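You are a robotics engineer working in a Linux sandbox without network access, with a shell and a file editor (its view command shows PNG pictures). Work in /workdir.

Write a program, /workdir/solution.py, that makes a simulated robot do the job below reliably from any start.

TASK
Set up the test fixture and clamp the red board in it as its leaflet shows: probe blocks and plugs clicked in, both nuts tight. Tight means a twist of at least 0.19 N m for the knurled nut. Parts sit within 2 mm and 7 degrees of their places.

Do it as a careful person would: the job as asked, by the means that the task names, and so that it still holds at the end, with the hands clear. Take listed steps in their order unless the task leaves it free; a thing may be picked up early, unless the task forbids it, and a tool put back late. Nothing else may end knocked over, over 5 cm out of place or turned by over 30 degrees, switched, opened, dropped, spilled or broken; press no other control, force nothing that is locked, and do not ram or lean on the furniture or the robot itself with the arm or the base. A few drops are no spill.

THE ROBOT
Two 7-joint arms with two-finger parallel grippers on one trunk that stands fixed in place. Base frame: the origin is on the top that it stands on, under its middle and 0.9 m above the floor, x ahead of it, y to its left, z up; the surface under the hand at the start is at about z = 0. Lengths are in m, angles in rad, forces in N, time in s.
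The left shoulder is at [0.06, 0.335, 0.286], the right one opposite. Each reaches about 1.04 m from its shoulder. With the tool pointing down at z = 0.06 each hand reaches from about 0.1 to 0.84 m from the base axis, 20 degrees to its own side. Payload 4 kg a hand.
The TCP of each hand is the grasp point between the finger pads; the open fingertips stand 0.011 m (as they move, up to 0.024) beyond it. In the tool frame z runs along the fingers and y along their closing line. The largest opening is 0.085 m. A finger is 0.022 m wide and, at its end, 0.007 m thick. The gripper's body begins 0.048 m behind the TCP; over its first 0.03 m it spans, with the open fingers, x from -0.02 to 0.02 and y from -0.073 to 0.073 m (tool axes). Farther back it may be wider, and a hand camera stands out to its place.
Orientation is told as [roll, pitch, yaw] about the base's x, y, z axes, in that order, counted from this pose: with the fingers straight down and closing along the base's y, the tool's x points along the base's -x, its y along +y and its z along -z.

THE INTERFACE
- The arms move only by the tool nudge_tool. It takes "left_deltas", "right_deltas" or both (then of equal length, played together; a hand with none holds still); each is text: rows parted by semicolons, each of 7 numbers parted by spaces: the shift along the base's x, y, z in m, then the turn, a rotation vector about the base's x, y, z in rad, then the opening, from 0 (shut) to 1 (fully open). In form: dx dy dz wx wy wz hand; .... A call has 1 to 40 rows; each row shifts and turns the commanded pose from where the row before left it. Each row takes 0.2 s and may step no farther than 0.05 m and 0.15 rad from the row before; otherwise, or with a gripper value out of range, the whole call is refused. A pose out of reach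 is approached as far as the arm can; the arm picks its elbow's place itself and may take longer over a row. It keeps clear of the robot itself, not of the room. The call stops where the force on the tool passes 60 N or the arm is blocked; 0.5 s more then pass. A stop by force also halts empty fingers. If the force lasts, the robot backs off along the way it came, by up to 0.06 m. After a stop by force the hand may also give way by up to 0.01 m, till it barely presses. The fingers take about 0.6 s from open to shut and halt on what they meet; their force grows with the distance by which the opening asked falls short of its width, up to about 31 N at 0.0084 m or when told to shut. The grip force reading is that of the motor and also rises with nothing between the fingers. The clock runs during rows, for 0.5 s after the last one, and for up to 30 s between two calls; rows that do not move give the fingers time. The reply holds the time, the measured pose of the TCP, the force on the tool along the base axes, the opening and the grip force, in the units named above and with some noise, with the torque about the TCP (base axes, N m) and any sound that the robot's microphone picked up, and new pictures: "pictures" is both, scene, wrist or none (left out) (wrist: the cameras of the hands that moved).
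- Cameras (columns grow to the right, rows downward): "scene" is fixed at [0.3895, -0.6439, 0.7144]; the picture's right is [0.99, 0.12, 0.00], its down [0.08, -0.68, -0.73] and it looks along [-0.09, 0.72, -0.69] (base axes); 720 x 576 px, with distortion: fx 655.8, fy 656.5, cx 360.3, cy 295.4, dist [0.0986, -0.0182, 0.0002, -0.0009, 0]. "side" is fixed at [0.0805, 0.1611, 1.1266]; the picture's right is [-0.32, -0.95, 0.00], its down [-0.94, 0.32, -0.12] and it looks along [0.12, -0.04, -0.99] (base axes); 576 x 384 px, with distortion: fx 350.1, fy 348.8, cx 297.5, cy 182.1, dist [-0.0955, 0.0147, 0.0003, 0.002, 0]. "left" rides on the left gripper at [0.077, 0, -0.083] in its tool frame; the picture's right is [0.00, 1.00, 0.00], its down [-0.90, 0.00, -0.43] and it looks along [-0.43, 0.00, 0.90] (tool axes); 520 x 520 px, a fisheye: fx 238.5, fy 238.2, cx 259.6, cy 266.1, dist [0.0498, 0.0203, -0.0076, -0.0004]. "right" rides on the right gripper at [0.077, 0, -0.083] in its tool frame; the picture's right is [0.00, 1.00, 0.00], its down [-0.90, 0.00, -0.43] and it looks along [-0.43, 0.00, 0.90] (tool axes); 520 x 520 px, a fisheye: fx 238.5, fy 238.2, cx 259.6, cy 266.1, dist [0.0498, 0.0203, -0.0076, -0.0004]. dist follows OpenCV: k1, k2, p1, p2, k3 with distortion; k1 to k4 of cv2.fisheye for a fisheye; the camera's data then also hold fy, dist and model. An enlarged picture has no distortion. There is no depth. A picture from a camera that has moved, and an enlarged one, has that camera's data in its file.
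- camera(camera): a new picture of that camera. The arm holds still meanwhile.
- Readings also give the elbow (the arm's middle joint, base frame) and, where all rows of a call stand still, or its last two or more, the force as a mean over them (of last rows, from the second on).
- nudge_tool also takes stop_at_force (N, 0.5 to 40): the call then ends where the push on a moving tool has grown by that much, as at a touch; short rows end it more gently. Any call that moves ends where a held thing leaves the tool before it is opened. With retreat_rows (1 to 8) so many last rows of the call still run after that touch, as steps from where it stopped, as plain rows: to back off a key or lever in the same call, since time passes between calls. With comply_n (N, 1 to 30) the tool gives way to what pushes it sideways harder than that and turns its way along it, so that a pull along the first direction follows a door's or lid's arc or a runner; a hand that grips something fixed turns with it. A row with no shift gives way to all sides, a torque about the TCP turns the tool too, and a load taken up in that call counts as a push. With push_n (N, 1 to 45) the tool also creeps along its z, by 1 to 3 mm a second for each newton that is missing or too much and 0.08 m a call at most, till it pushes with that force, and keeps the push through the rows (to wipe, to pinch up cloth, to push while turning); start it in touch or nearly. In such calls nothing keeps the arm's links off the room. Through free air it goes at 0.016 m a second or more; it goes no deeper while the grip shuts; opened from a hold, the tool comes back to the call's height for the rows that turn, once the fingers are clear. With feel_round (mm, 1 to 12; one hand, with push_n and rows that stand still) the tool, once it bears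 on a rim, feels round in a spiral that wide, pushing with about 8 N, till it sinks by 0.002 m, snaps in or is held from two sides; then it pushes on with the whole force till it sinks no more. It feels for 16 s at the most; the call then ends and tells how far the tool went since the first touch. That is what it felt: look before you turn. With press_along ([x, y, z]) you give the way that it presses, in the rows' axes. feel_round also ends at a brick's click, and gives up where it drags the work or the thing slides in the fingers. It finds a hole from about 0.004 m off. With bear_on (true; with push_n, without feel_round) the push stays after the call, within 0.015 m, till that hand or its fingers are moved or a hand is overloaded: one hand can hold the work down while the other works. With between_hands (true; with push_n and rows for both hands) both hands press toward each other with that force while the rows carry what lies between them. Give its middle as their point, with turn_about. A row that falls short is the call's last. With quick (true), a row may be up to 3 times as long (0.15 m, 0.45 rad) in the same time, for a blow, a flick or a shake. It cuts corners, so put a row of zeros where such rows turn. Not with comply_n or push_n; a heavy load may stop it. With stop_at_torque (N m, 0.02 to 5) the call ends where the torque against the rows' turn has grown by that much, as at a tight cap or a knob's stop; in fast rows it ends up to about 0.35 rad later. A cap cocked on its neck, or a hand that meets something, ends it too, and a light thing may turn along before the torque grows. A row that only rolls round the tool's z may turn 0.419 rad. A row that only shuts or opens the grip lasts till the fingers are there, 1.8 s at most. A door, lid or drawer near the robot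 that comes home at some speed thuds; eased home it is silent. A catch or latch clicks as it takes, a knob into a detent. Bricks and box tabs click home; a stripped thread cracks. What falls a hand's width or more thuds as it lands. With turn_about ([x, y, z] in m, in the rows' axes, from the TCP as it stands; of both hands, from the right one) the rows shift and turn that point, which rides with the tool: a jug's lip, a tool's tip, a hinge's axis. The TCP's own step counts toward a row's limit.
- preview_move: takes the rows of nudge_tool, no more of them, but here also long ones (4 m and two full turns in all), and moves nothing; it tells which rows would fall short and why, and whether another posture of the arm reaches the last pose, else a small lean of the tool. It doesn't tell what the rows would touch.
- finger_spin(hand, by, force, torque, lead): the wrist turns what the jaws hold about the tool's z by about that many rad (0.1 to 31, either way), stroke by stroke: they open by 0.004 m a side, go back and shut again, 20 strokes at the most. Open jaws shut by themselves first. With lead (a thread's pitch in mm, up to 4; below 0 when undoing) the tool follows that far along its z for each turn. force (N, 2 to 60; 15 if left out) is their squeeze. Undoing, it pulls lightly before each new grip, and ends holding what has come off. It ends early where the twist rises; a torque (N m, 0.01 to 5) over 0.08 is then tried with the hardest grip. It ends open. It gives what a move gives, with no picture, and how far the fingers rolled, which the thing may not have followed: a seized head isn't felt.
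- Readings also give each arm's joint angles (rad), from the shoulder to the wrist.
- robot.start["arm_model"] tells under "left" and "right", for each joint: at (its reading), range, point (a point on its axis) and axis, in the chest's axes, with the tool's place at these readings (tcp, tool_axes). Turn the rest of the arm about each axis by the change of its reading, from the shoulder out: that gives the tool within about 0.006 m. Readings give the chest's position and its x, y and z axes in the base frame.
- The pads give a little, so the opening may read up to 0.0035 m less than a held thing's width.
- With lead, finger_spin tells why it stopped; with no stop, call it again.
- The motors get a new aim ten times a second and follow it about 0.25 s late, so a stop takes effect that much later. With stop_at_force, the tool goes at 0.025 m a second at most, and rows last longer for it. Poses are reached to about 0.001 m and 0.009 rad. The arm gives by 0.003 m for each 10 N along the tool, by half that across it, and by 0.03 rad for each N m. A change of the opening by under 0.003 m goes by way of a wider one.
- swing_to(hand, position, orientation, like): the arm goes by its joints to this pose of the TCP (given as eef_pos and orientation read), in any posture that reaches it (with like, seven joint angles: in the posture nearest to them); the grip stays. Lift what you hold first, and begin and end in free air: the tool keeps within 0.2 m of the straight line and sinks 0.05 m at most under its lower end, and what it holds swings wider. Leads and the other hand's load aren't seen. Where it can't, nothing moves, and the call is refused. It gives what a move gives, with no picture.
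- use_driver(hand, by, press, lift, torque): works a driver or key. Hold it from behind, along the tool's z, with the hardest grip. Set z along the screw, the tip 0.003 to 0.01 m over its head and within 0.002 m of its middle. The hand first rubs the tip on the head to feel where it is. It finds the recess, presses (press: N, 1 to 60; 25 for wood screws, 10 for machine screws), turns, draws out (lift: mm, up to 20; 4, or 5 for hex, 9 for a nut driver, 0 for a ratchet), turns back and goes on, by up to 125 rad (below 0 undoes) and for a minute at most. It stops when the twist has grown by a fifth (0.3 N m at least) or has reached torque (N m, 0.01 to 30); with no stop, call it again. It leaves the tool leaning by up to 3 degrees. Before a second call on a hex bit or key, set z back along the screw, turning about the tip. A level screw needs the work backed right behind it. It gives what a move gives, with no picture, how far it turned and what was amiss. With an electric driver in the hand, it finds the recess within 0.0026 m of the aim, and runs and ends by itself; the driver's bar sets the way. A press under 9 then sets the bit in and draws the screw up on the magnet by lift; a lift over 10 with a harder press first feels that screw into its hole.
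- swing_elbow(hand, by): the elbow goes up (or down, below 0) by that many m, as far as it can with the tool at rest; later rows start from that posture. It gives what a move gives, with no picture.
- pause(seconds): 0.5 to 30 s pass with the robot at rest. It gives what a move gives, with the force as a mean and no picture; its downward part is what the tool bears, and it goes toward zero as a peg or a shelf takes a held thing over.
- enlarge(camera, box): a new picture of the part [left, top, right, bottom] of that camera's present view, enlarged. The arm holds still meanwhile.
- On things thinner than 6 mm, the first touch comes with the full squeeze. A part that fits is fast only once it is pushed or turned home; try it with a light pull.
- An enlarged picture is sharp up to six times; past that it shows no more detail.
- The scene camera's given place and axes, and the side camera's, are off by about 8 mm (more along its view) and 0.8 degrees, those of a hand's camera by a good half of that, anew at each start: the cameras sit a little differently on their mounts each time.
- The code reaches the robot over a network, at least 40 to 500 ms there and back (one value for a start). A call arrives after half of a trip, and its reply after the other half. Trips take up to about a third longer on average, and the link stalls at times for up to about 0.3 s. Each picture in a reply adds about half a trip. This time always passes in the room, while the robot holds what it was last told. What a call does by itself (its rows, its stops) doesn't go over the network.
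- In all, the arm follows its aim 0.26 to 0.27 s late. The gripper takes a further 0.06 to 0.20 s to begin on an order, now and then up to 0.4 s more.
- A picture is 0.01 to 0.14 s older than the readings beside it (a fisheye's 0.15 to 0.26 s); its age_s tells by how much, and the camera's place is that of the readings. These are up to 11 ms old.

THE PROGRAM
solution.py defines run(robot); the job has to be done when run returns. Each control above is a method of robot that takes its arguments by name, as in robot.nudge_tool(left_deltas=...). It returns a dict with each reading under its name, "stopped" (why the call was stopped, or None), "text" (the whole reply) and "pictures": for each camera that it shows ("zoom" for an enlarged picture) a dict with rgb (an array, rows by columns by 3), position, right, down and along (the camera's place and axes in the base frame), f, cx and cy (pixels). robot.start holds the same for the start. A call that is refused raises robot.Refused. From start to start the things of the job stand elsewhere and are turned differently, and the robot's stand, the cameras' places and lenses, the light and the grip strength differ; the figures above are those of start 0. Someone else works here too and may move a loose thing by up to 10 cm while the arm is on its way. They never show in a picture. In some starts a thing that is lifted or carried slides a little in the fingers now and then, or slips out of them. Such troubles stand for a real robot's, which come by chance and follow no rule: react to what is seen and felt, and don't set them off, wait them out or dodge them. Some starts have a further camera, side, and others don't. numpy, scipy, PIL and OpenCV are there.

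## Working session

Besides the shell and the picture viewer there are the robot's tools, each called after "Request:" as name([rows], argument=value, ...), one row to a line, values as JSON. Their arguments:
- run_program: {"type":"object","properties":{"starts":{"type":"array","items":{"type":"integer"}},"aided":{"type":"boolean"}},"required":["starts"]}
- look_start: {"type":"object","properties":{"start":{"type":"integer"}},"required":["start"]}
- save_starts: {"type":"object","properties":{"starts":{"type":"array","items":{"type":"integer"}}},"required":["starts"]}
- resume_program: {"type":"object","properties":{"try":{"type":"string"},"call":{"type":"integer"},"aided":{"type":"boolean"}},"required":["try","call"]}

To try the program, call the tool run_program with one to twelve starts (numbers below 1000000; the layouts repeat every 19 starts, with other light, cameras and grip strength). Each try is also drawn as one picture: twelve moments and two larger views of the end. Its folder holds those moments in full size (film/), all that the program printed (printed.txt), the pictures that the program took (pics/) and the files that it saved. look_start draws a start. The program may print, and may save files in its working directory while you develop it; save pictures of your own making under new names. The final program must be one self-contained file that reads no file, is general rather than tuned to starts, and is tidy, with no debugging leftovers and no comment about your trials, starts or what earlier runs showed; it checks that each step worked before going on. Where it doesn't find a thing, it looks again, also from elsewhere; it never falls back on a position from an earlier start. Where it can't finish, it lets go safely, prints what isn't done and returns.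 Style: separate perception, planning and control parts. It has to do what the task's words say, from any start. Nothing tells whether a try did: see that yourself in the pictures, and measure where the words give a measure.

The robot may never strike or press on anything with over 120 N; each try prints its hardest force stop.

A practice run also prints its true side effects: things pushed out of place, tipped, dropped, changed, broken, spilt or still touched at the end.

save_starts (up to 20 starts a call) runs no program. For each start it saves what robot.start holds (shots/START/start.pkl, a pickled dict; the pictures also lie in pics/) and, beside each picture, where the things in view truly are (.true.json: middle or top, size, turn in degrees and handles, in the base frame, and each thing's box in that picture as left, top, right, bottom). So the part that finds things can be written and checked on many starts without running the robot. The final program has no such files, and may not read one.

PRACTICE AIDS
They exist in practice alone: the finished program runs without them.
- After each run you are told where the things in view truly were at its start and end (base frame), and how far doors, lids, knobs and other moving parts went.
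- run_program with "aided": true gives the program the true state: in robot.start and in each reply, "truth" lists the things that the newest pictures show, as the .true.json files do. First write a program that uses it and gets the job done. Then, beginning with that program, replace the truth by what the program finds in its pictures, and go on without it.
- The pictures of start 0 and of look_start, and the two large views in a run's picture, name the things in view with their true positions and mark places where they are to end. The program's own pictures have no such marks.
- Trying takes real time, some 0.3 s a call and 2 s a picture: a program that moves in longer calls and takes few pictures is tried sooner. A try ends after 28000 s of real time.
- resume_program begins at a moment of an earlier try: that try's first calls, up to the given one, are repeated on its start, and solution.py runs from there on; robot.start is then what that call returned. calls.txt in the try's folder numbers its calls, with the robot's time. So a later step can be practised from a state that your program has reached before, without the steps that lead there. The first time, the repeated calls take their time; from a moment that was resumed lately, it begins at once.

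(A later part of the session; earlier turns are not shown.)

View /workdir/runs/019_start27/film.png

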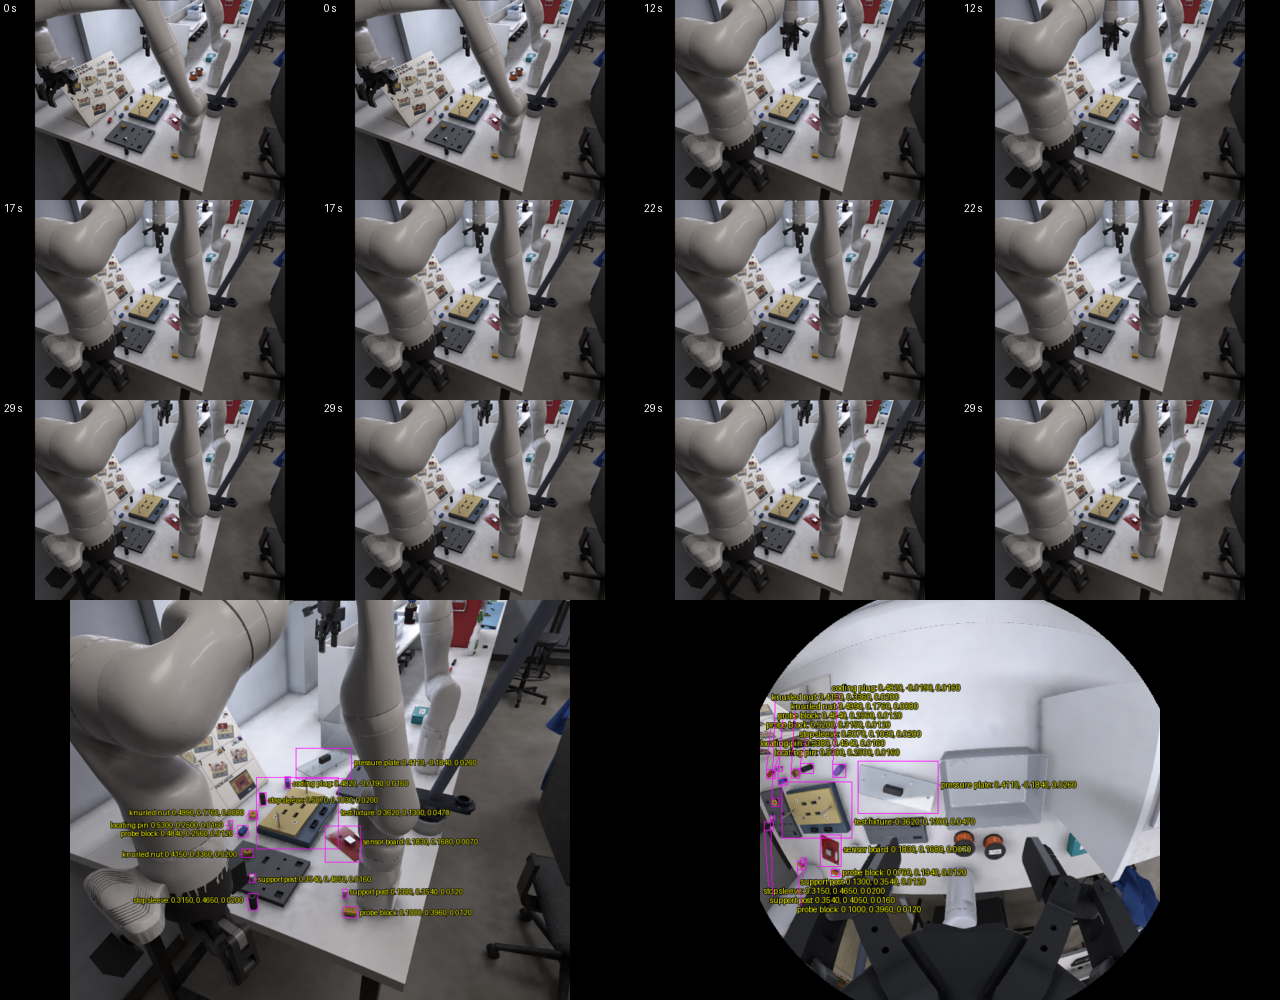

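```bash
cd /workdir && ls && wc -l src/*.py && cat build.sh && cat src/e_plan.py
```

```text
__pycache__
bak
build.sh
dev
exp.sh
pics
runs
shots
solution.py
src
start0
tr.py
   183 src/a_base.py
   150 src/b_things.py
   236 src/c_view.py
   239 src/d_find.py
   123 src/d_search.py
   474 src/e_plan.py
   170 src/f_control.py
   372 src/g_job.py
  1947 total
#!/bin/bash
# build.sh [dev [checkpoint]]: concatenates src to solution.py; with dev, appends the development hooks
cd /workdir
cat src/*.py > solution.py
if [ "$1" = dev ]; then printf '\n\nRESUME = "%s"\nexec(open("/workdir/dev/hooks.py").read())\n' "$2" >> solution.py; fi
python3 -c "import ast;ast.parse(open('solution.py').read())"


# ======================================================================================================================
# Planning: the arm's reach, room for the hand, grips and routes
# ======================================================================================================================

UPPER_ARM, FOREARM, HAND = 0.4208, 0.3143, 0.3095
FULL_OPENING, HALF_PAD = 0.085, 0.011
PLAY_TO_TAKE, PLAY_TO_LEAVE = 9 * MM, 5 * MM
HOVER, STANDOFF, LOOKOUT = 0.05, 0.012, 0.3
ROW_SHIFT, ROW_TURN = 0.04, 0.13
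TOOL_DOWN = np.diag([1.0, -1.0, -1.0])
CAMERA = frame([0.077, 0, -0.083], turn(-0.4462 * Y) @ turn(Z * np.pi / 2))
BENCH = Shape(boxes=[(0, 0, -500, 0, 5000, 5000)], pitch=5000)
# The part of the bench that is surveyed, about the fixture's y.  The room beyond it is taken to be occupied.
WORK_AREA = np.array([(-0.07, -0.48, 0), (0.66, 0.48, 0)])
BEYOND = Shape(boxes=[(700, 900 * a, 0, 400, 1000, 600) for a in SIDES] + [(1000, 0, 0, 400, 440, 2400)], pitch=5000)
MAST = Shape(rounds=[(0, 0, 0, 110, 72), (-30, 0, 0, 800, 45)], pitch=50)
OWN_BASE, OTHER_BASE = (Shape(rounds=[(0, 0, 0, 220, 48), (0, 0, 220, top, 62)], pitch=50) for top in (340, 450))
LINKS = [Shape(rounds=[(0, 0, -50, length / MM + 50, 55)], pitch=50) for length in (UPPER_ARM, FOREARM, HAND)]
HAND_BULK = Shape(rounds=[(0, 0, -170, 25, 105)], pitch=50)


def fingertip(width):
    """How far the fingertips stand beyond the TCP at this opening."""
    return np.sqrt(0.0575 ** 2 - (width / 2 - 0.0055) ** 2) - 0.033


def fingers(width):
    """The pieces of the gripper that stand in its own camera's view, in the tool's frame."""
    half, tip = width / 2 / MM, fingertip(width) / MM
    return Shape(boxes=[(0, 0, -100, -48, 42, 150)]
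                 + [(0, a * (half + 6.5), tip - 43, tip, 22.5, 13.5) for a in SIDES]
                 + [(0, a * (half + 20), -70, tip - 37, 40, 39) for a in SIDES], pitch=50)


OPEN_FINGERS = fingers(FULL_OPENING)


def hand_balls(width, held=None):
    """Balls that fill the hand and what it holds, in the tool's frame: rows of x, y, z, radius and the wanted margin."""
    half, tip = width / 2 / MM, fingertip(width) / MM
    balls = [(0, 0, -68, 22, 12), (-38, 0, -97, 19, 15), (52, 0, -100, 19, 15), (83, 0, -97, 22, 15)]
    balls += [(0, 0, z, 40, 18) for z in (-125, -165, -205)] + [(0, 0, z, 53, 20) for z in (-260, -310)]
    for a in SIDES:
        balls += [(x, a * (half + 3.5), tip - back, 3.5, 1.5) for x in (-7.5, 0, 7.5) for back in (3.5, 10)]
        balls += [(x, a * (half + 6.5), tip - back, 6.5, 3) for x in (-5, 5) for back in (12, 20, 28, 36)]
        balls += [(x, a * (half + 18), tip - 50, 13, 5) for x in (-4, 4)]
        balls += [(0, a * (half / 2 + 35), -52, 18, 10), (0, a * 48, -77, 21, 12), (60, a * 26, -150, 23, 15)]
    balls = np.array(balls) * MM
    if held is None:
        return balls
    shape, in_hand = held
    points = apply(in_hand, shape.points[::max(1, len(shape.points) // 40)])
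    return np.vstack([balls, np.c_[points, np.tile([0, 0.015], (len(points), 1))]])


def carried(poses, points):
    """The points of the tool's frame at each of the poses."""
    return points @ poses[:, :3, :3].transpose(0, 2, 1) + poses[:, None, :3, 3]


def room(solids, centres, radii, margins):
    """The least clearance of each set of balls from the solids, as a share of the wanted margin."""
    clearance = np.full(centres.shape[:-1], np.inf)
    for shape, pose in solids:
        near = np.linalg.norm(centres - apply(pose, shape.middle), axis=-1) < shape.reach + radii + 3 * margins
        if near.any():
            distance = shape.distance(apply(inverse(pose), centres[near])) - np.broadcast_to(radii, near.shape)[near]
            clearance[near] = np.minimum(clearance[near], distance)
    return (clearance / margins).min(-1)


class Arm:
    """An arm with its elbow up.  Its state is its wrist's pan, radius and height, and the tool's lean (two) and spin."""

    # The hard and the comfortable range of the upper arm's lift, the elbow's bend and the wrist's twist, bend and roll.
    LIMITS = np.array([(0.04, 0.25, 1.6, 2.0), (0.22, 0.55, 2.3, 2.48), (-2.0, -1.3, 1.3, 2.0), (0.12, 0.4, 1.75, 1.98),
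                       (-2.9, -2.5, 2.5, 2.9)]).T

    def __init__(self, shoulder):
        self.shoulder = shoulder

    def joints(self, poses):
        """The pan, and the five angles that LIMITS lists, for each of the poses."""
        wrist = poses[:, :3, 3] - HAND * poses[:, :3, 2] - self.shoulder
        pan = heading(wrist)
        bend = np.arccos(np.clip(((wrist ** 2).sum(1) - UPPER_ARM ** 2 - FOREARM ** 2) / (2 * UPPER_ARM * FOREARM), -1, 1))
        lift = (np.arctan2(np.hypot(wrist[:, 0], wrist[:, 1]), wrist[:, 2])
                - np.arctan2(FOREARM * np.sin(bend), UPPER_ARM + FOREARM * np.cos(bend)))
        tool = Rotation.from_euler("ZY", np.c_[pan, lift + bend]).inv().as_matrix() @ poses[:, :3, :3]
        return pan, np.c_[lift, bend, heading(tool[:, :, 2]), np.arccos(np.clip(tool[:, 2, 2], -1, 1)),
                          np.arctan2(-tool[:, 2, 1], tool[:, 2, 0])]

    def strain(self, poses):
        """How far the joints leave their comfortable range: 1 is the hard limit."""
        angles = self.joints(poses)[1]
        lowest, low, high, highest = self.LIMITS
        return np.maximum((low - angles) / (low - lowest), (angles - high) / (highest - high)).clip(0).max(1)

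    def elbows(self, poses):
        pan, angles = self.joints(poses)
        lift = angles[:, 0]
        return self.shoulder + UPPER_ARM * np.c_[np.sin(lift) * np.cos(pan), np.sin(lift) * np.sin(pan), np.cos(lift)]

    def solids(self, pose, elbow=None):
        """This arm as an obstacle to the other one."""
        elbow = self.elbows(pose[None])[0] if elbow is None else elbow
        points = [self.shoulder, elbow, apply(pose, -HAND * Z), pose[:3, 3]]
        return [(HAND_BULK, pose)] + [(link, frame(a, turn_onto(Z, unit(b - a))))
                                      for link, a, b in zip(LINKS, points, points[1:])]

    def room(self, poses, balls, solids):
        elbows, wrists = self.elbows(poses)[:, None], carried(poses, -HAND * Z[None])
        shares = np.array([0.25, 0.5, 0.75])[:, None]
        links = np.hstack([elbows + shares * 0.7 * (self.shoulder - elbows), elbows, elbows + shares * (wrists - elbows)])
        sizes = np.vstack([balls[:, 3:], np.tile([0.055, 0.05], (links.shape[1], 1))])
        return room(solids, np.hstack([carried(poses, balls[:, :3]), links]), *sizes.T)

    def cost(self, poses, balls, solids):
        """The cost of standing at each of the poses: infinite where the arm cannot or the hand has no room."""
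        strain = self.strain(poses)
        cost = np.where(strain < 1, strain ** 2, np.inf)
        if (strain < 1).any():
            free = self.room(poses[strain < 1], balls, solids)
            cost[strain < 1] += np.where(free > 0.15, 2 * (1 - free).clip(0) ** 2, np.inf)
        return cost

    def state(self, pose):
        wrist = apply(pose, -HAND * Z) - self.shoulder
        rotation = turn(-heading(wrist) * Z) @ pose[:3, :3]
        lean = turn_onto(-Z, rotation[:, 2])
        return np.r_[heading(wrist), np.hypot(*wrist[:2]), wrist[2], turn_vector(lean)[:2], heading(lean.T @ rotation[:, 0])]

    def poses(self, states):
        pan, radius, height, lean_x, lean_y, spin = states.T
        poses = np.tile(np.eye(4), (len(states), 1, 1))
        poses[:, :3, :3] = (Rotation.from_rotvec(np.outer(pan, Z)) * Rotation.from_rotvec(np.c_[lean_x, lean_y, 0 * pan])
                            * Rotation.from_rotvec(np.outer(spin, Z))).as_matrix() @ TOOL_DOWN
        poses[:, :3, 3] = self.shoulder + np.c_[radius * np.cos(pan), radius * np.sin(pan), height] + HAND * poses[:, :3, 2]
        return poses

    def aloft(self, pans, radii, spins):
        """Poses with the tool pointing down, high enough to clear all that stands on the bench."""
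        return self.poses(np.array([(pan, radius, LOOKOUT + HAND - self.shoulder[2], 0, 0, spin)
                                    for pan, radius, spin in itertools.product(pans, radii, spins)]))

    def path(self, stops):
        """Poses one row apart through the states.  The upper arm leans no less on the way than at its ends."""
        stops = np.array(stops)
        states = np.vstack([np.linspace(a, b, 25) for a, b in zip(stops, stops[1:])])
        lift = min(self.LIMITS[1, 0], *self.joints(self.poses(stops[[0, -1]]))[1][:, 0])
        farthest = max(0.715, *np.hypot(*stops[[0, -1], 1:3].T))
        rise = states[:, 2] - UPPER_ARM * np.cos(lift)
        states[:, 1] = np.clip(states[:, 1], UPPER_ARM * np.sin(lift) + np.sqrt((FOREARM ** 2 - rise ** 2).clip(0)),
                               np.sqrt(farthest ** 2 - states[:, 2] ** 2))
        poses = self.poses(states)
        shifts = np.linalg.norm(np.diff(poses[:, :3, 3], axis=0), axis=1)
        turns = Rotation.from_matrix(poses[1:, :3, :3] @ poses[:-1, :3, :3].transpose(0, 2, 1)).magnitude()
        rows = np.r_[0, np.cumsum(np.maximum(shifts / ROW_SHIFT, turns / ROW_TURN) + 1e-9)]
        marks = np.linspace(0, rows[-1], int(rows[-1]) + 2)[1:]
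        return self.poses(np.array([np.interp(marks, rows, column) for column in states.T]).T)

    def route(self, start, goal, balls, solids):
        """The cheapest way up, across and down from the start to the goal, or None."""
        best, least = None, np.inf
        balls = np.c_[balls[:, :4], balls[:, 4].clip(0.025)]
        tight = self.room(np.array([start, goal]), balls, solids)
        for height, detour in itertools.product((0, 0.1, 0.135, 0.17, 0.21, 0.27, 0.34), (False, True)):
            up, down = (self.state(shifted(pose, Z * max(0.025 * (1 - min(free, 1)), height - pose[2, 3])))
                        for pose, free in zip((start, goal), tight))
            across = [np.r_[up[0], 0.42, up[2:]], np.r_[down[0], 0.42, down[2:]]] if detour else []
            poses = self.path([self.state(start), up, *across, down, self.state(goal)])
            between = (poses + np.vstack([start[None], poses[:-1]])) / 2
            free = self.room(np.vstack([poses, between]), balls, solids)
            cost = 0.03 * len(poses) + 3 * ((1 - free).clip(0) ** 2).sum() + (self.strain(poses) ** 2).mean()
            if free.min() >= min(0.3, *tight) - 0.05 and cost < least:
                best, least = poses, cost
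        return best


def equals(kind, pose):
    """The poses in which a part of this kind lies as it does in the given one."""
    return np.array([pose @ frame(rotation=turn(Z * 2 * np.pi * k / kind.yaws)) for k in range(kind.yaws)])


@dataclass
class Grip:
    """The tool's pose in the part's frame, the width between the pads, the opening before, and how poor the grip is.

    short is how far above its seat the part has to be let go, because the fingers reach so far down on it.
    """
    tool: np.ndarray
    width: float
    opening: float
    cost: float
    short: float


def faces(kind, up, endwise):
    """The ways to close on a part: the closing line, the thickness, points of the face that the pads meet, and a cost."""
    foot, top, length, width = np.array(kind.hold) * MM
    if kind.round:
        ways = [(turn(Z * (heading(up) + k * np.pi / 12)) @ X, width, 0, 0) for k in range(24)]
    else:
        ways = [(a * Y, width, min(length, 16 * MM), 0) for a in SIDES]
        ways += [(a * X, length, min(width, 16 * MM), 0.3) for a in SIDES if kind is not PLATE]
    for closing, thickness, span, cost in ways:
        yield closing, thickness, np.array([u * np.cross(Z, closing) + z * Z for z in np.linspace(foot, top, 9)
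                                            for u in np.linspace(-span / 2, span / 2, 7)]), cost
    if endwise:
        for a in SIDES:
            yield a * Z, np.ptp(kind.shape.hull[:, 2]), kind.shape.middle + grid(3 * MM, 1.5 * MM), 0.5


def pad_place(face, across, back, floors, offsets):
    """Where the fingertips cover most of the face and stay above the floors, which are (up, level) pairs.

    Returns the middle of the fingertips' edge and the share of the face that the pads cover.
    """
    tips = face.mean(0) + np.outer(offsets, across)
    depths = [(tips @ up - HALF_PAD * abs(across @ up) - level) / (back @ up) for up, level in floors]
    tips -= np.outer(np.min(depths, axis=0), back)
    away = face - tips[:, None]
    shares = (np.clip((HALF_PAD - np.abs(away @ across)) / (3 * MM), 0, 1) * np.clip(away @ back / (3 * MM), 0, 1)).mean(1)
    best = np.argmax(shares - 4 * np.abs(offsets))
    return tips[best], shares[best]


def grips(kind, pose, goal, seating, cramped):
    """The grips by which a part can be taken from its pose and be seated, or else be laid down, as in the goal.

    For a cramped place there are also grips with less play, off the middle, and high enough to clear a tray.
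    """
    ups = pose[2, :3], goal[2, :3]
    short = 4 * MM if seating and kind in (PIN, POST) and ups[0][2] < 0.7 else 0
    floors = [(up, (kind.shape.hull @ up).min() + 1.2 * MM) for up in ups]
    if seating or ups[0][2] > 0.7:
        floors.append((Z, kind.floor * MM - short))
    centred = seating and kind is NUT
    manners = [(floors, np.zeros(1) if centred else np.arange(-5, 6) * 2 * MM)]
    if cramped:
        manners += [(floors, np.array([a * 6 * MM])) for a in SIDES if not centred]
        manners += [(floors + [(ups[0], (TRAY + 1.5) * MM - pose[2, 3])], manners[0][1])]
    for closing, thickness, face, cost in faces(kind, ups[0], kind.round and max(abs(up[2]) for up in ups) < 0.3):
        if abs(closing @ ups[0]) > (0.45 if abs(ups[0][2]) > 0.8 else 0.2) or abs(closing @ ups[1]) > 0.2:
            continue
        for lean in [0] if centred else np.radians(np.arange(-63, 64, 9)):
            back = turn(closing * lean) @ unit(ups[1] - (ups[1] @ closing) * closing)
            across, leans = np.cross(back, closing), np.arccos(np.clip([back @ up for up in ups], -1, 1))
            for manner in manners if leans.max() < 1.12 else []:
                tip, share = pad_place(face, across, back, *manner)
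                tool = frame(tip + fingertip(thickness) * back, np.array([across, closing, -back]).T)
                flaws = cost + 0.6 * leans[0] ** 2 + 1.2 * leans[1] ** 2 + 2 * (1 - share) ** 2
                if share > 0.2:
                    yield Grip(tool, thickness, thickness + PLAY_TO_TAKE, flaws, short)
                if share > 0.2 and cramped:
                    yield Grip(tool, thickness, thickness + PLAY_TO_LEAVE, flaws + 0.4, short)


@dataclass
class Transfer:
    """How an arm takes a part from where it lies to a goal, which is its seat or else a place on the bench."""
    arm: Arm
    seating: bool
    grip: Grip
    pick: np.ndarray
    goal: np.ndarray
    cost: float


def stop_cost(arm, poses, width, rise, solids):
    """The cost of coming down from the height rise to each of the poses, with the fingers opened to this width."""
    above = poses.copy()
    above[:, 2, 3] += rise
    strain = arm.strain(above)
    return arm.cost(poses, hand_balls(width), solids) + np.where(strain < 1, 0.5 * strain ** 2, np.inf)


def plan_transfer(arm, choices, kind, pose, goals, solids, seating, failed):
    """The cheapest transfer of a part, by one of the grips, to one of the goals, which differ by their yaw; or None.

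    Picks like those that have failed cost more.
    """
    picks = np.array([pose @ grip.tool for grip in choices])
    costs = np.array([grip.cost + sum(other is arm and gap(pick, before)[1] < 0.4 for other, before in failed)
                      for grip, pick in zip(choices, picks)])
    for opening in {grip.opening for grip in choices}:
        same = np.array([grip.opening == opening for grip in choices])
        costs[same] += stop_cost(arm, picks[same], opening, HOVER, solids)
    best, rise = None, max(0.025, kind.entry * MM + STANDOFF)
    for k in np.argsort(costs):
        if costs[k] >= (best.cost if best else np.inf):
            break
        grip = choices[k]
        places = goals @ shifted(grip.tool, grip.short * Z)
        totals = costs[k] + stop_cost(arm, places, grip.width + PLAY_TO_LEAVE, rise, solids)
        totals += 0.03 * np.abs(arm.joints(places)[1][:, 4] - arm.joints(picks[[k]])[1][0, 4])
        if totals.min() < (best.cost if best else np.inf):
            best = Transfer(arm, seating, grip, picks[k], goals[totals.argmin()], totals.min())
    return best


def viewpoints(arm, target, distance, solids):
    """Tool poses whose camera looks straight at the target from this distance, and their costs."""
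    leans = [0 * Z] + [size * turn(Z * k * np.pi / 4) @ X for size in (0.3, 0.6, 0.85) for k in range(8)]
    poses, costs = [], []
    for lean, k in itertools.product(leans, range(12)):
        rotation = turn(lean) @ turn(Z * k * np.pi / 6) @ TOOL_DOWN
        sight = rotation @ CAMERA[:3, 2]
        if sight[2] < -0.6:
            poses.append(frame(target - distance * sight - rotation @ CAMERA[:3, 3], rotation))
            costs.append(0.5 * lean @ lean)
    poses = np.array(poses)
    costs = costs + arm.cost(poses, hand_balls(FULL_OPENING), solids)
    return poses[np.isfinite(costs)], costs[np.isfinite(costs)]


def sight(pose, places, solids):
    """How well, from 0 to 1, the camera of a hand at this pose sees each of the places."""
    camera = pose @ CAMERA
    eye = camera[:3, 3]
    distances = np.linalg.norm(places - eye, axis=1)
    seen = (places - eye) @ camera[:3, 2] > 0.56 * distances
    for shape, place in [*solids, (OPEN_FINGERS, pose)]:
        back = inverse(place)
        seen &= ~shape.hides(apply(back, places), apply(back, eye), margin=0.01)
    return seen * np.clip((0.64 - distances) / 0.15, 0, 1)


def choose_lookouts(poses, places, solids, times, used):
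    """The indices of a few poses that together see each place so many times, from other sides than the used eyes."""
    sights = np.array([sight(pose, places, solids) for pose in poses])
    eyes = (poses @ CAMERA)[:, :3, 3]
    wanted, chosen = np.minimum(times, sights.sum(0)), []
    while len(chosen) < 8:
        fresh = np.ones(len(poses))
        for eye in used:
            fresh *= 1 - 0.5 * np.exp(-(np.linalg.norm(eyes - eye, axis=1) / 0.06) ** 2)
        for k in chosen:
            fresh *= 1 - np.exp(-(np.linalg.norm(eyes - eyes[k], axis=1) / 0.1) ** 2)
        gains = fresh * (np.minimum(sights, wanted) * (1 + wanted)).mean(1)
        if gains.max() < 0.1:
            break
        chosen.append(gains.argmax())
        wanted = (wanted - sights[chosen[-1]]).clip(0)
    return chosen


class World:
    """What is known of the bench, and the plans that follow from it."""

    def __init__(self, arms, fixture):
        self.arms, self.fixture, self.middle = arms, fixture, frame(fixture[1, 3] * Y)
        self.area = apply(self.middle, WORK_AREA)
        self.parts = leaflet_steps()
        self.furnishings = [(BENCH, frame(0.22 * Z))]
        self.doubts = []

    def seat(self, part):
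        return self.fixture @ part.home

    def known_parts(self, but=None):
        """The parts as (shape, pose) pairs."""
        return [(part.kind.shape, self.seat(part) if part.seated else part.pose)
                for part in self.parts if part is not but and part.pose is not None]

    def things(self, but=None):
        return [(FIXTURE, self.fixture)] + self.known_parts(but)

    def body(self, arm=None):
        return [(MAST, np.eye(4))] + [(OWN_BASE if each is arm else OTHER_BASE, frame(each.shoulder * [1, 1, 0]))
                                      for each in self.arms]

    def solids(self, arm, but=None):
        """All that an arm has to keep clear of, except for the other arm's links, which can make way."""
        return [(BENCH, np.eye(4)), (BEYOND, self.middle)] + self.body(arm) + self.furnishings + self.things(but)

    def misfit(self, part):
        return part.misfit(inverse(self.fixture) @ part.pose)

    def in_place(self, part):
        """Whether a part stands in its seat, be it pushed home or not."""
        beside, above, angle = self.misfit(part)
        upright = angle < (0.25 if part.kind.round else 0.1)
        return part.seated or upright and beside < 5 * MM and above < 0.7 * part.kind.entry * MM

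    def loosen(self, part):
        """Notes that a catch let go while this part was seated: those near it have to be pushed home again."""
        for other in self.parts:
            near = length_of((self.seat(other) - self.seat(part))[:3, 3]) < 0.05
            if other.fast and other.kind.clicks and near and not part.kind.large:
                other.pose, other.fast, other.seated = self.seat(other), False, False

    def lost(self):
        return [part for part in self.parts if part.pose is None]

    def lose(self, part, place):
        part.pose, part.place, part.fast, part.seated = None, place, False, False

    def doubt(self, part):
        """Gives up a part's pose, and will trust a sighting at that place less."""
        self.doubts.append(apply(part.pose, part.kind.core))
        self.lose(part, self.doubts[-1])

    def note(self, sightings):
        """Gives each lost part the best sighting of its sort."""
        for sighting in sightings:
            part = next((part for part in self.lost() if part.sort == sighting.sort), None)
            if part and distance_from(self.things(), apply(sighting.pose, part.kind.core)) > 1 * MM:
                part.pose = sighting.pose

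    def transfer(self, part, pose, goals, seating, but, busy=None):
        """The cheapest transfer by either arm, or None.  It costs a little to change from the busy arm to the other."""
        for cramped in (False, True):
            choices = list(grips(part.kind, pose, goals[0], seating, cramped))
            plans = [plan_transfer(arm, choices, part.kind, pose, goals, self.solids(arm, but), seating, part.failed_grips)
                     for arm in self.arms if choices]
            best = min(filter(None, plans), key=lambda plan: plan.cost + 0.25 * (plan.arm is not busy), default=None)
            if best and best.cost < 1:
                break
        return best

    def spots(self, part):
        """A few free places on the bench, well apart and near the fixture, on which to lay a part down."""
        places = Chart((0.16, -0.34), (0.54, 0.3), 0.02).points(0.008).reshape(-1, 3) + self.middle[:3, 3]
        space = distance_from(self.body() + self.furnishings + self.things(part), places) - part.kind.shape.reach
        merits = np.minimum(space, 0.06) - 0.1 * length_of(places - self.fixture[:3, 3]) - (space < 0)
        for _ in range(5):
            best = places[merits.argmax()]
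            yield best[:2]
            merits[length_of(places - best) < 0.09] -= 1

    def detour(self, part, busy):
        """The cost of going by way of the bench, and the first transfer for that.

        The part is stood upright there if it can be.  Otherwise it is laid on its side, or just moved to a freer place.
        """
        kind, plans = part.kind, []
        for rest in (np.eye(3), ON_SIDE[0])[:1 + (tilt(part.pose) > 0.8)]:
            for spot, yaw in itertools.product(self.spots(part), (0, np.pi / 2)[:2 - kind.round]):
                yaws = yaw + np.arange(0, 6.28, np.pi / (12 if kind.round else 1))
                goals = np.array([kind.shape.resting(turn(each * Z) @ rest, *spot) for each in yaws])
                first = self.transfer(part, part.pose, goals, False, part, busy)
                if first:
                    second = self.transfer(part, first.goal, equals(kind, self.seat(part)), True, part)
                    plans.append((first.cost + (second.cost if second else 5), first))
                    if plans[-1][0] < 1.2:
                        break
            if plans:
                break
        return min(plans, key=lambda plan: plan[0], default=(np.inf, None))

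    def plan(self, part, busy):
        """The next transfer of a part, or None.  Of two like parts, each gets the seat that suits it better."""
        def direct(target, source):
            return self.transfer(target, source.pose, equals(target.kind, self.seat(target)), True, source, busy)

        def cost(plan):
            return plan.cost if plan else 10

        best = direct(part, part)
        if best and self.in_place(part):
            return best
        for twin in self.parts:
            if twin is not part and twin.sort == part.sort and twin.pose is not None and not self.in_place(twin):
                swapped = direct(part, twin)
                if cost(swapped) + cost(direct(twin, part)) < cost(best) + cost(direct(twin, twin)) - 0.3:
                    best, part.pose, twin.pose = swapped, twin.pose, part.pose
        if cost(best) > 3:
            total, detour = self.detour(part, busy)
            if total + 1 < (best.cost if best else np.inf):
                return detour
        return best
```

```bash
cd /workdir && cat src/a_base.py src/b_things.py
```

```text
"""Set up the bed-of-nails test fixture and clamp the red board in it.

The file has these parts: geometry, the things of the job, perception, planning, control and the job itself.
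Lengths are in metres and poses are 4 x 4 matrices in the robot's base frame, unless a comment says otherwise.
"""
import contextlib
import copy
import itertools
import re
from dataclasses import dataclass, field

import cv2
import numpy as np
from scipy.optimize import least_squares
from scipy.spatial.transform import Rotation

# ======================================================================================================================
# Geometry
# ======================================================================================================================

MM = 0.001
X, Y, Z = np.eye(3)


def dot(a, b):
    return np.einsum("...i,...i->...", a, b)


def length_of(v):
    return np.sqrt(dot(v, v))


def unit(v):
    return v / (length_of(v)[..., None] + 1e-12)


def turn(vector):
    """The rotation matrix of a rotation vector."""
    return cv2.Rodrigues(np.asarray(vector, float))[0]


def turn_vector(rotation):
    return Rotation.from_matrix(rotation).as_rotvec()


def turn_onto(a, b):
    """The smallest rotation that takes the unit vector a to the unit vector b."""
    axis = np.cross(a, b)
    if np.linalg.norm(axis) < 1e-9:
        axis = np.cross(a, X if abs(a[0]) < 0.9 else Y)
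    return turn(unit(axis) * np.arccos(np.clip(a @ b, -1, 1)))


def frame(position=(0, 0, 0), rotation=np.eye(3)):
    pose = np.eye(4)
    pose[:3, :3], pose[:3, 3] = rotation, position
    return pose


def inverse(pose):
    return frame(-pose[:3, :3].T @ pose[:3, 3], pose[:3, :3].T)


def apply(pose, points):
    return np.asarray(points) @ pose[:3, :3].T + pose[:3, 3]


def shifted(pose, step):
    return frame(pose[:3, 3] + step, pose[:3, :3])


def heading(vector):
    return np.arctan2(vector[..., 1], vector[..., 0])


def tilt(pose):
    """The angle between a pose's z axis and the vertical."""
    return np.arccos(np.clip(pose[2, 2], -1, 1))


def levelled(pose):
    """The upright pose on the bench that is nearest to this one."""
    return frame(pose[:3, 3] * [1, 1, 0], turn(heading(pose[:3, 0]) * Z))


def gap(a, b):
    """The distance and the angle between two poses."""
    return np.linalg.norm(a[:3, 3] - b[:3, 3]), np.linalg.norm(turn_vector(a[:3, :3] @ b[:3, :3].T))


class Shape:
    """A rigid body of upright boxes and cylinders with flat marks on it, given in millimetres.

    boxes, panes: (x, y, foot, top, length, width); panes are see-through.  rounds: (x, y, foot, top, radius).
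    circles: (x, y, z, radius).  oblongs: (x, y, z, length, width).  pitch: the spacing of points on its edges.
    """

    def __init__(self, boxes=(), rounds=(), panes=(), circles=(), oblongs=(), pitch=1.5):
        self.boxes, self.panes = (np.reshape(b, (-1, 6)) * MM for b in (boxes, panes))
        self.rounds = np.reshape(rounds, (-1, 5)) * MM
        self.pitch = pitch * MM
        pieces, hull = [], []
        for x, y, foot, top, length, width in [*self.boxes, *self.panes]:
            low, high = self._corners(x, y, foot, length, width), self._corners(x, y, top, length, width)
            pieces += self._loop(low) + self._loop(high) + [self._line(a, b) for a, b in zip(low, high)]
            hull += [low, high]
        for x, y, foot, top, radius in self.rounds:
            rims = [self._circle(x, y, z, radius) for z in (foot, top)]
            pieces += rims
            hull += [points for points, _ in rims]
        pieces += [self._circle(*c) for c in np.reshape(circles, (-1, 4)) * MM]
        for oblong in np.reshape(oblongs, (-1, 5)) * MM:
            pieces += self._loop(self._corners(*oblong))
        self.points, self.tangents = (np.vstack(a) for a in zip(*pieces))
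        self.hull = np.vstack(hull)
        self.middle = (self.hull.min(0) + self.hull.max(0)) / 2
        self.reach = np.linalg.norm(self.hull - self.middle, axis=1).max()

    @staticmethod
    def _corners(x, y, z, length, width):
        return np.array([[x + a * length / 2, y + b * width / 2, z] for a, b in ((-1, -1), (1, -1), (1, 1), (-1, 1))])

    def _line(self, a, b):
        n = min(max(round(length_of(b - a) / self.pitch), 1), 24)
        return a + (np.arange(0.5, n) / n)[:, None] * (b - a), np.ones((n, 1)) * unit(b - a)

    def _loop(self, corners):
        return [self._line(a, b) for a, b in zip(corners, np.roll(corners, -1, 0))]

    def _circle(self, x, y, z, radius):
        angles = np.linspace(0, 2 * np.pi, max(12, round(2 * np.pi * radius / self.pitch)), endpoint=False)
        out = np.c_[np.cos(angles), np.sin(angles), 0 * angles]
        return [x, y, z] + radius * out, np.cross(Z, out)

    def edges(self, eye):
        """Points and tangents of the edges and outlines that are in view from the eye (all in the shape's frame)."""
        pieces = [(self.points, self.tangents)]
        for x, y, foot, top, radius in self.rounds:
            to_eye = eye - [x, y, 0]
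            spread = np.arccos(min(1, radius / (np.hypot(*to_eye[:2]) + 1e-9)))
            for angle in heading(to_eye) + np.array([-spread, spread]):
                side = np.array([x + radius * np.cos(angle), y + radius * np.sin(angle), 0])
                pieces.append(self._line(side + foot * Z, side + top * Z))
        points, tangents = (np.vstack(a) for a in zip(*pieces))
        keep = ~self.hides(points, eye) & (np.abs(dot(tangents, unit(eye - points))) < 0.93)
        return points[keep], tangents[keep]

    def hides(self, points, eye, margin=-0.1 * MM):
        """Which points have the shape, grown by the margin, between themselves and the eye."""
        hidden, start = np.zeros(len(points), bool), np.ascontiguousarray(points.T)
        way = eye[:, None] - start + 1e-12
        for x, y, foot, top, length, width in self.boxes:
            low = (np.array([[x - length / 2], [y - width / 2], [foot]]) - margin - start) / way
            high = (np.array([[x + length / 2], [y + width / 2], [top]]) + margin - start) / way
            hidden |= np.minimum(low, high).max(0, initial=0) < np.maximum(low, high).min(0, initial=1)
        for x, y, foot, top, radius in self.rounds:
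            low, high = (foot - margin - start[2]) / way[2], (top + margin - start[2]) / way[2]
            first, last = np.maximum(np.minimum(low, high), 0), np.minimum(np.maximum(low, high), 1)
            u, v = start[0] - x, start[1] - y
            nearest = np.minimum(np.maximum(-(u * way[0] + v * way[1]) / (way[0] ** 2 + way[1] ** 2), first), last)
            hidden |= (first < last) & (np.hypot(u + nearest * way[0], v + nearest * way[1]) < radius + margin)
        return hidden

    def distance(self, points):
        """The signed distance of points (in the shape's frame) from its surface."""
        x, y, z = np.moveaxis(points, -1, 0)
        excesses = [(abs(x - b[0]) - b[4] / 2, abs(y - b[1]) - b[5] / 2, np.maximum(b[2] - z, z - b[3]))
                    for b in [*self.boxes, *self.panes]]
        excesses += [(np.hypot(x - r[0], y - r[1]) - r[4], np.maximum(r[2] - z, z - r[3])) for r in self.rounds]
        nearest = np.full(x.shape, np.inf)
        for excess in map(np.array, excesses):
            nearest = np.minimum(nearest, np.sqrt((excess.clip(0) ** 2).sum(0)) + excess.max(0).clip(None, 0))
        return nearest

    def resting(self, rotation, x, y, level=0.0):
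        """The pose with this rotation in which the middle is over (x, y) and the lowest point is at the level."""
        middle = rotation @ self.middle
        return frame([x - middle[0], y - middle[1], level - (self.hull @ rotation[2]).min()], rotation)


def distance_from(solids, points):
    """The distance of the points from the nearest of the solids, which are (shape, pose) pairs."""
    return np.min([shape.distance(apply(inverse(pose), points)) for shape, pose in solids], axis=0)


# ======================================================================================================================
# The things of the job and the leaflet's steps (sizes in millimetres)
# ======================================================================================================================

SIDES = (-1, 1)
DECK, STUD_TOP, TRAY = 36, 95, 13

# The fixture's frame lies on the bench under its middle: x runs to the leaflet's right, y away from the sockets.
FIXTURE = Shape(
    boxes=[(0, 0, 0, 24, 219.5, 169.5), (0, 18, 24, DECK, 214, 116)]
    + [(34 * a, -66.3, 24, 33.4, 33, 13.5) for a in SIDES],
    rounds=[(92 * a, 18, DECK, STUD_TOP - 1.5, 3) for a in SIDES],
    circles=[(56 * a, 18 + 32 * b, DECK, r) for a in SIDES for b in SIDES for r in (3, 6.05)],
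    oblongs=[(24 * a, 18 + 19 * b, DECK, 24.5, 10.5) for a in SIDES for b in SIDES], pitch=2.5)

# Colours as (hue in degrees, its tolerance, least and most saturation, least and most brightness), the bench being white.
COLOURS = {"deck": (44, 10, 0.25, 0.5, 0.55, 1.3), "ledge": (212, 15, 0.17, 0.42, 0.25, 0.8),
           "red": (0, 12, 0.25, 1, 0.2, 3), "orange": (22, 9, 0.42, 1, 0.3, 3), "yellow": (44, 12, 0.47, 1, 0.25, 3),
           "blue": (224, 15, 0.38, 1, 0.25, 3), "purple": (265, 20, 0.25, 1, 0.2, 3), "black": (0, 180, 0, 0.3, 0, 0.3),
           "dark": (0, 180, 0, 0.25, 0, 0.5), "pane": (205, 15, 0.04, 0.16, 0.7, 1.2),
           "pale": (0, 180, 0, 0.18, 0.5, 3), "steel": (220, 80, 0.01, 0.18, 0.3, 3), "white": (45, 80, 0.005, 0.18, 0.4, 3)}

# The leaflet's frame lies in the middle of its lower edge, with y running up the sheet.
LEAFLET = Shape(boxes=[(0, 150, -2, 0, 421, 300)], pitch=8,
                oblongs=[(0, 137.5, 0, 402, 263), (0, 138, 0, 402, 88), (0, 181.5, 0, 202, 175)])
LEAFLET_STAND = Shape(boxes=[(0, 150, -250, 0, 430, 300)], pitch=100)
BIN = Shape(panes=[(0, 0, 0, 102, 160, 204)], pitch=8)
SPOOL = Shape(rounds=[(0, 0, 0, 48, 30)], circles=[(0, 0, z, 30.2) for z in (3, 45)], pitch=4)
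LARGE_TRAY, SMALL_TRAY = (Shape(boxes=[(0, 0, 0, TRAY, *size)], pitch=6) for size in ((209, 149), (88, 199)))

# What stands round the work: about where it is sought (m ahead of the robot and left of the fixture), its stance and
# how far from there it may be.
FURNISHINGS = [(LEAFLET, (0.56, 0, 0), turn(-Z * np.pi / 2) @ turn(X * np.pi / 3), 0.2),
               (BIN, (0.38, -0.58, 0), np.eye(3), 0.15), *[(SPOOL, (0.18, -0.56, 0), np.eye(3), 0.15)] * 2,
               (LARGE_TRAY, (0.33, 0.24, 0), np.eye(3), 0.17), (SMALL_TRAY, (0.25, -0.27, 0), np.eye(3), 0.17)]

ON_SIDE = (turn(X * np.pi / 2), turn(Y * np.pi / 2))
ON_HEAD = turn(X * np.pi)


@dataclass(frozen=True, eq=False)
class Kind:
    """A kind of part.  Its frame lies under its middle when it stands as it does in the fixture.

    hold: (foot, top, length, width) of the piece that the fingers take.  floor: how far down they may reach on it.
    yaws: in how many ways it fits its place.  rests: the other ways in which it can lie on the bench.
    entry: its way down from the first touch to its seat.  push: the force that seats it, in N.
    clicks: it has a catch.  thread: the last part of its way down, for which it has to be screwed.
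    """
    shape: Shape
    hold: tuple
    floor: float
    yaws: int
    rests: tuple
    entry: float
    push: float
    clicks: bool = False
    thread: float = 0

    @property
    def round(self):
        return self.yaws > 2

    @property
    def large(self):
        return self.shape.reach > 0.05

    @property
    def core(self):
        """The middle of the hold."""
        return Z * (self.hold[0] + self.hold[1]) / 2 * MM


STEM, COLLAR = (0, 0, 0, 9.3, 2.8), (0, 0, 9.3, 24.6, 5.95)
BLOCK = Kind(Shape(boxes=[(0, 0, 0, 7.6, 24, 10), (0, 0, 7.6, 18.9, 29.7, 15.8)]),
             hold=(7.6, 18.9, 29.7, 15.8), floor=9.5, yaws=2, rests=(*ON_SIDE, ON_HEAD), entry=7.6, push=25, clicks=True)
PIN = Kind(Shape(rounds=[STEM, COLLAR, (0, 0, 24.6, 29.5, 1.9)], pitch=1),
           hold=(9.3, 24.6, 12, 12), floor=10.8, yaws=24, rests=ON_SIDE[:1], entry=9, push=10)
POST = Kind(Shape(rounds=[STEM, COLLAR], pitch=1),
            hold=(9.3, 24.6, 12, 12), floor=10.8, yaws=24, rests=(ON_SIDE[0], ON_HEAD), entry=9, push=10)
BOARD = Kind(Shape(boxes=[(0, 0, 0, 1.6, 128, 80), (0, 0, 1.6, 14.2, 26.4, 20.5), (-8, -32.5, 1.6, 9.5, 44, 6.8)],
                   circles=[(56 * a, 32 * a, 1.6, r) for a in SIDES for r in (2.24, 4.2)],
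                   oblongs=[(-37.7, 4, 3, 11, 11), (36, 4, 3, 11, 11)], pitch=2),
             hold=(1.6, 14.2, 26.4, 20.5), floor=4, yaws=1, rests=(), entry=6.4, push=8)
SLEEVE = Kind(Shape(rounds=[(0, 0, 0, 39.8, 8.9)], circles=[(0, 0, z, 3.45) for z in (0, 39.8)]),
              hold=(14, 39.8, 17.8, 17.8), floor=16, yaws=24, rests=ON_SIDE[:1], entry=STUD_TOP - DECK, push=8)
PLATE = Kind(Shape(boxes=[(0, 0, 30, 51.7, 48.8, 16.3)], panes=[(0, 0, 22, 30, 214, 84)],
                   rounds=[(40 * a, 22 * b, 0, 22, 4) for a in SIDES for b in SIDES],
                   circles=[(92 * a, 0, z, 3.6) for a in SIDES for z in (22, 30)], pitch=2),
             hold=(30, 51.7, 48.8, 16.3), floor=33, yaws=2, rests=(), entry=19, push=8)
NUT = Kind(Shape(rounds=[(0, 0, 0, 4.5, 6.5), (0, 0, 4.5, 15.2, 12.6)], circles=[(0, 0, z, 3.3) for z in (0, 15)]),
           hold=(4.5, 15, 26, 26), floor=4.5, yaws=24, rests=(ON_SIDE[0], ON_HEAD), entry=11, push=8, thread=4.8)
PLUG = Kind(Shape(boxes=[(0, 0, 0, 8.4, 27, 8), (0, 0, 8.4, 30.7, 34.2, 14)]),
            hold=(8.4, 30.7, 34, 14.5), floor=14, yaws=2, rests=(*ON_SIDE, ON_HEAD), entry=5.4, push=25, clicks=True)


@dataclass(eq=False)
class Part:
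    """A part and its seat in the fixture's frame.

    pose: where it lies, in the base frame, or None while it is held or lost.  place: where it was last known to be.
    fast: it was felt to go home, to click or to be tight.  seated: it was then also seen in its seat.
    """
    name: str
    kind: Kind
    colour: str
    seat: tuple
    pose: np.ndarray = None
    place: np.ndarray = None
    fast: bool = False
    seated: bool = False
    goes: int = 0
    searches: int = 0
    failed_grips: list = field(default_factory=list)

    @property
    def sort(self):
        return self.kind, self.colour

    @property
    def home(self):
        return frame(np.array(self.seat) * MM)

    def misfit(self, pose):
        """How far a pose in the fixture's frame is beside the seat and above it, and by what angle it is off."""
        off, sector = apply(pose, self.kind.core) - apply(self.home, self.kind.core), 2 * np.pi / self.kind.yaws
        yaw = 0 if self.kind.round else (heading(pose[:3, 0]) + sector / 2) % sector - sector / 2
        return length_of(off[:2]), off[2], max(tilt(pose), abs(yaw))


def leaflet_steps():
    """The parts in the leaflet's order."""
    return [Part("red probe block", BLOCK, "red", (-24, 37, 28.4)),
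            Part("yellow probe block", BLOCK, "yellow", (24, 37, 28.4)),
            Part("blue probe block", BLOCK, "blue", (-24, -1, 28.4)),
            Part("orange probe block", BLOCK, "orange", (24, -1, 28.4)),
            Part("front locating pin", PIN, "steel", (-56, -14, 27)),
            Part("back locating pin", PIN, "steel", (56, 50, 27)),
            Part("back support post", POST, "white", (-56, 50, 27)),
            Part("front support post", POST, "white", (56, -14, 27)),
            Part("red board", BOARD, "red", (0, 18, 52.1)),
            Part("left stop sleeve", SLEEVE, "black", (-92, 18, DECK)),
            Part("right stop sleeve", SLEEVE, "black", (92, 18, DECK)),
            Part("pressure plate", PLATE, "dark", (0, 18, 54)),
            Part("left knurled nut", NUT, "yellow", (-92, 18, 84)),
            Part("right knurled nut", NUT, "yellow", (92, 18, 84)),
            Part("purple plug", PLUG, "purple", (-34, -66.3, 28)),
            Part("white plug", PLUG, "white", (34, -66.3, 28))]
```

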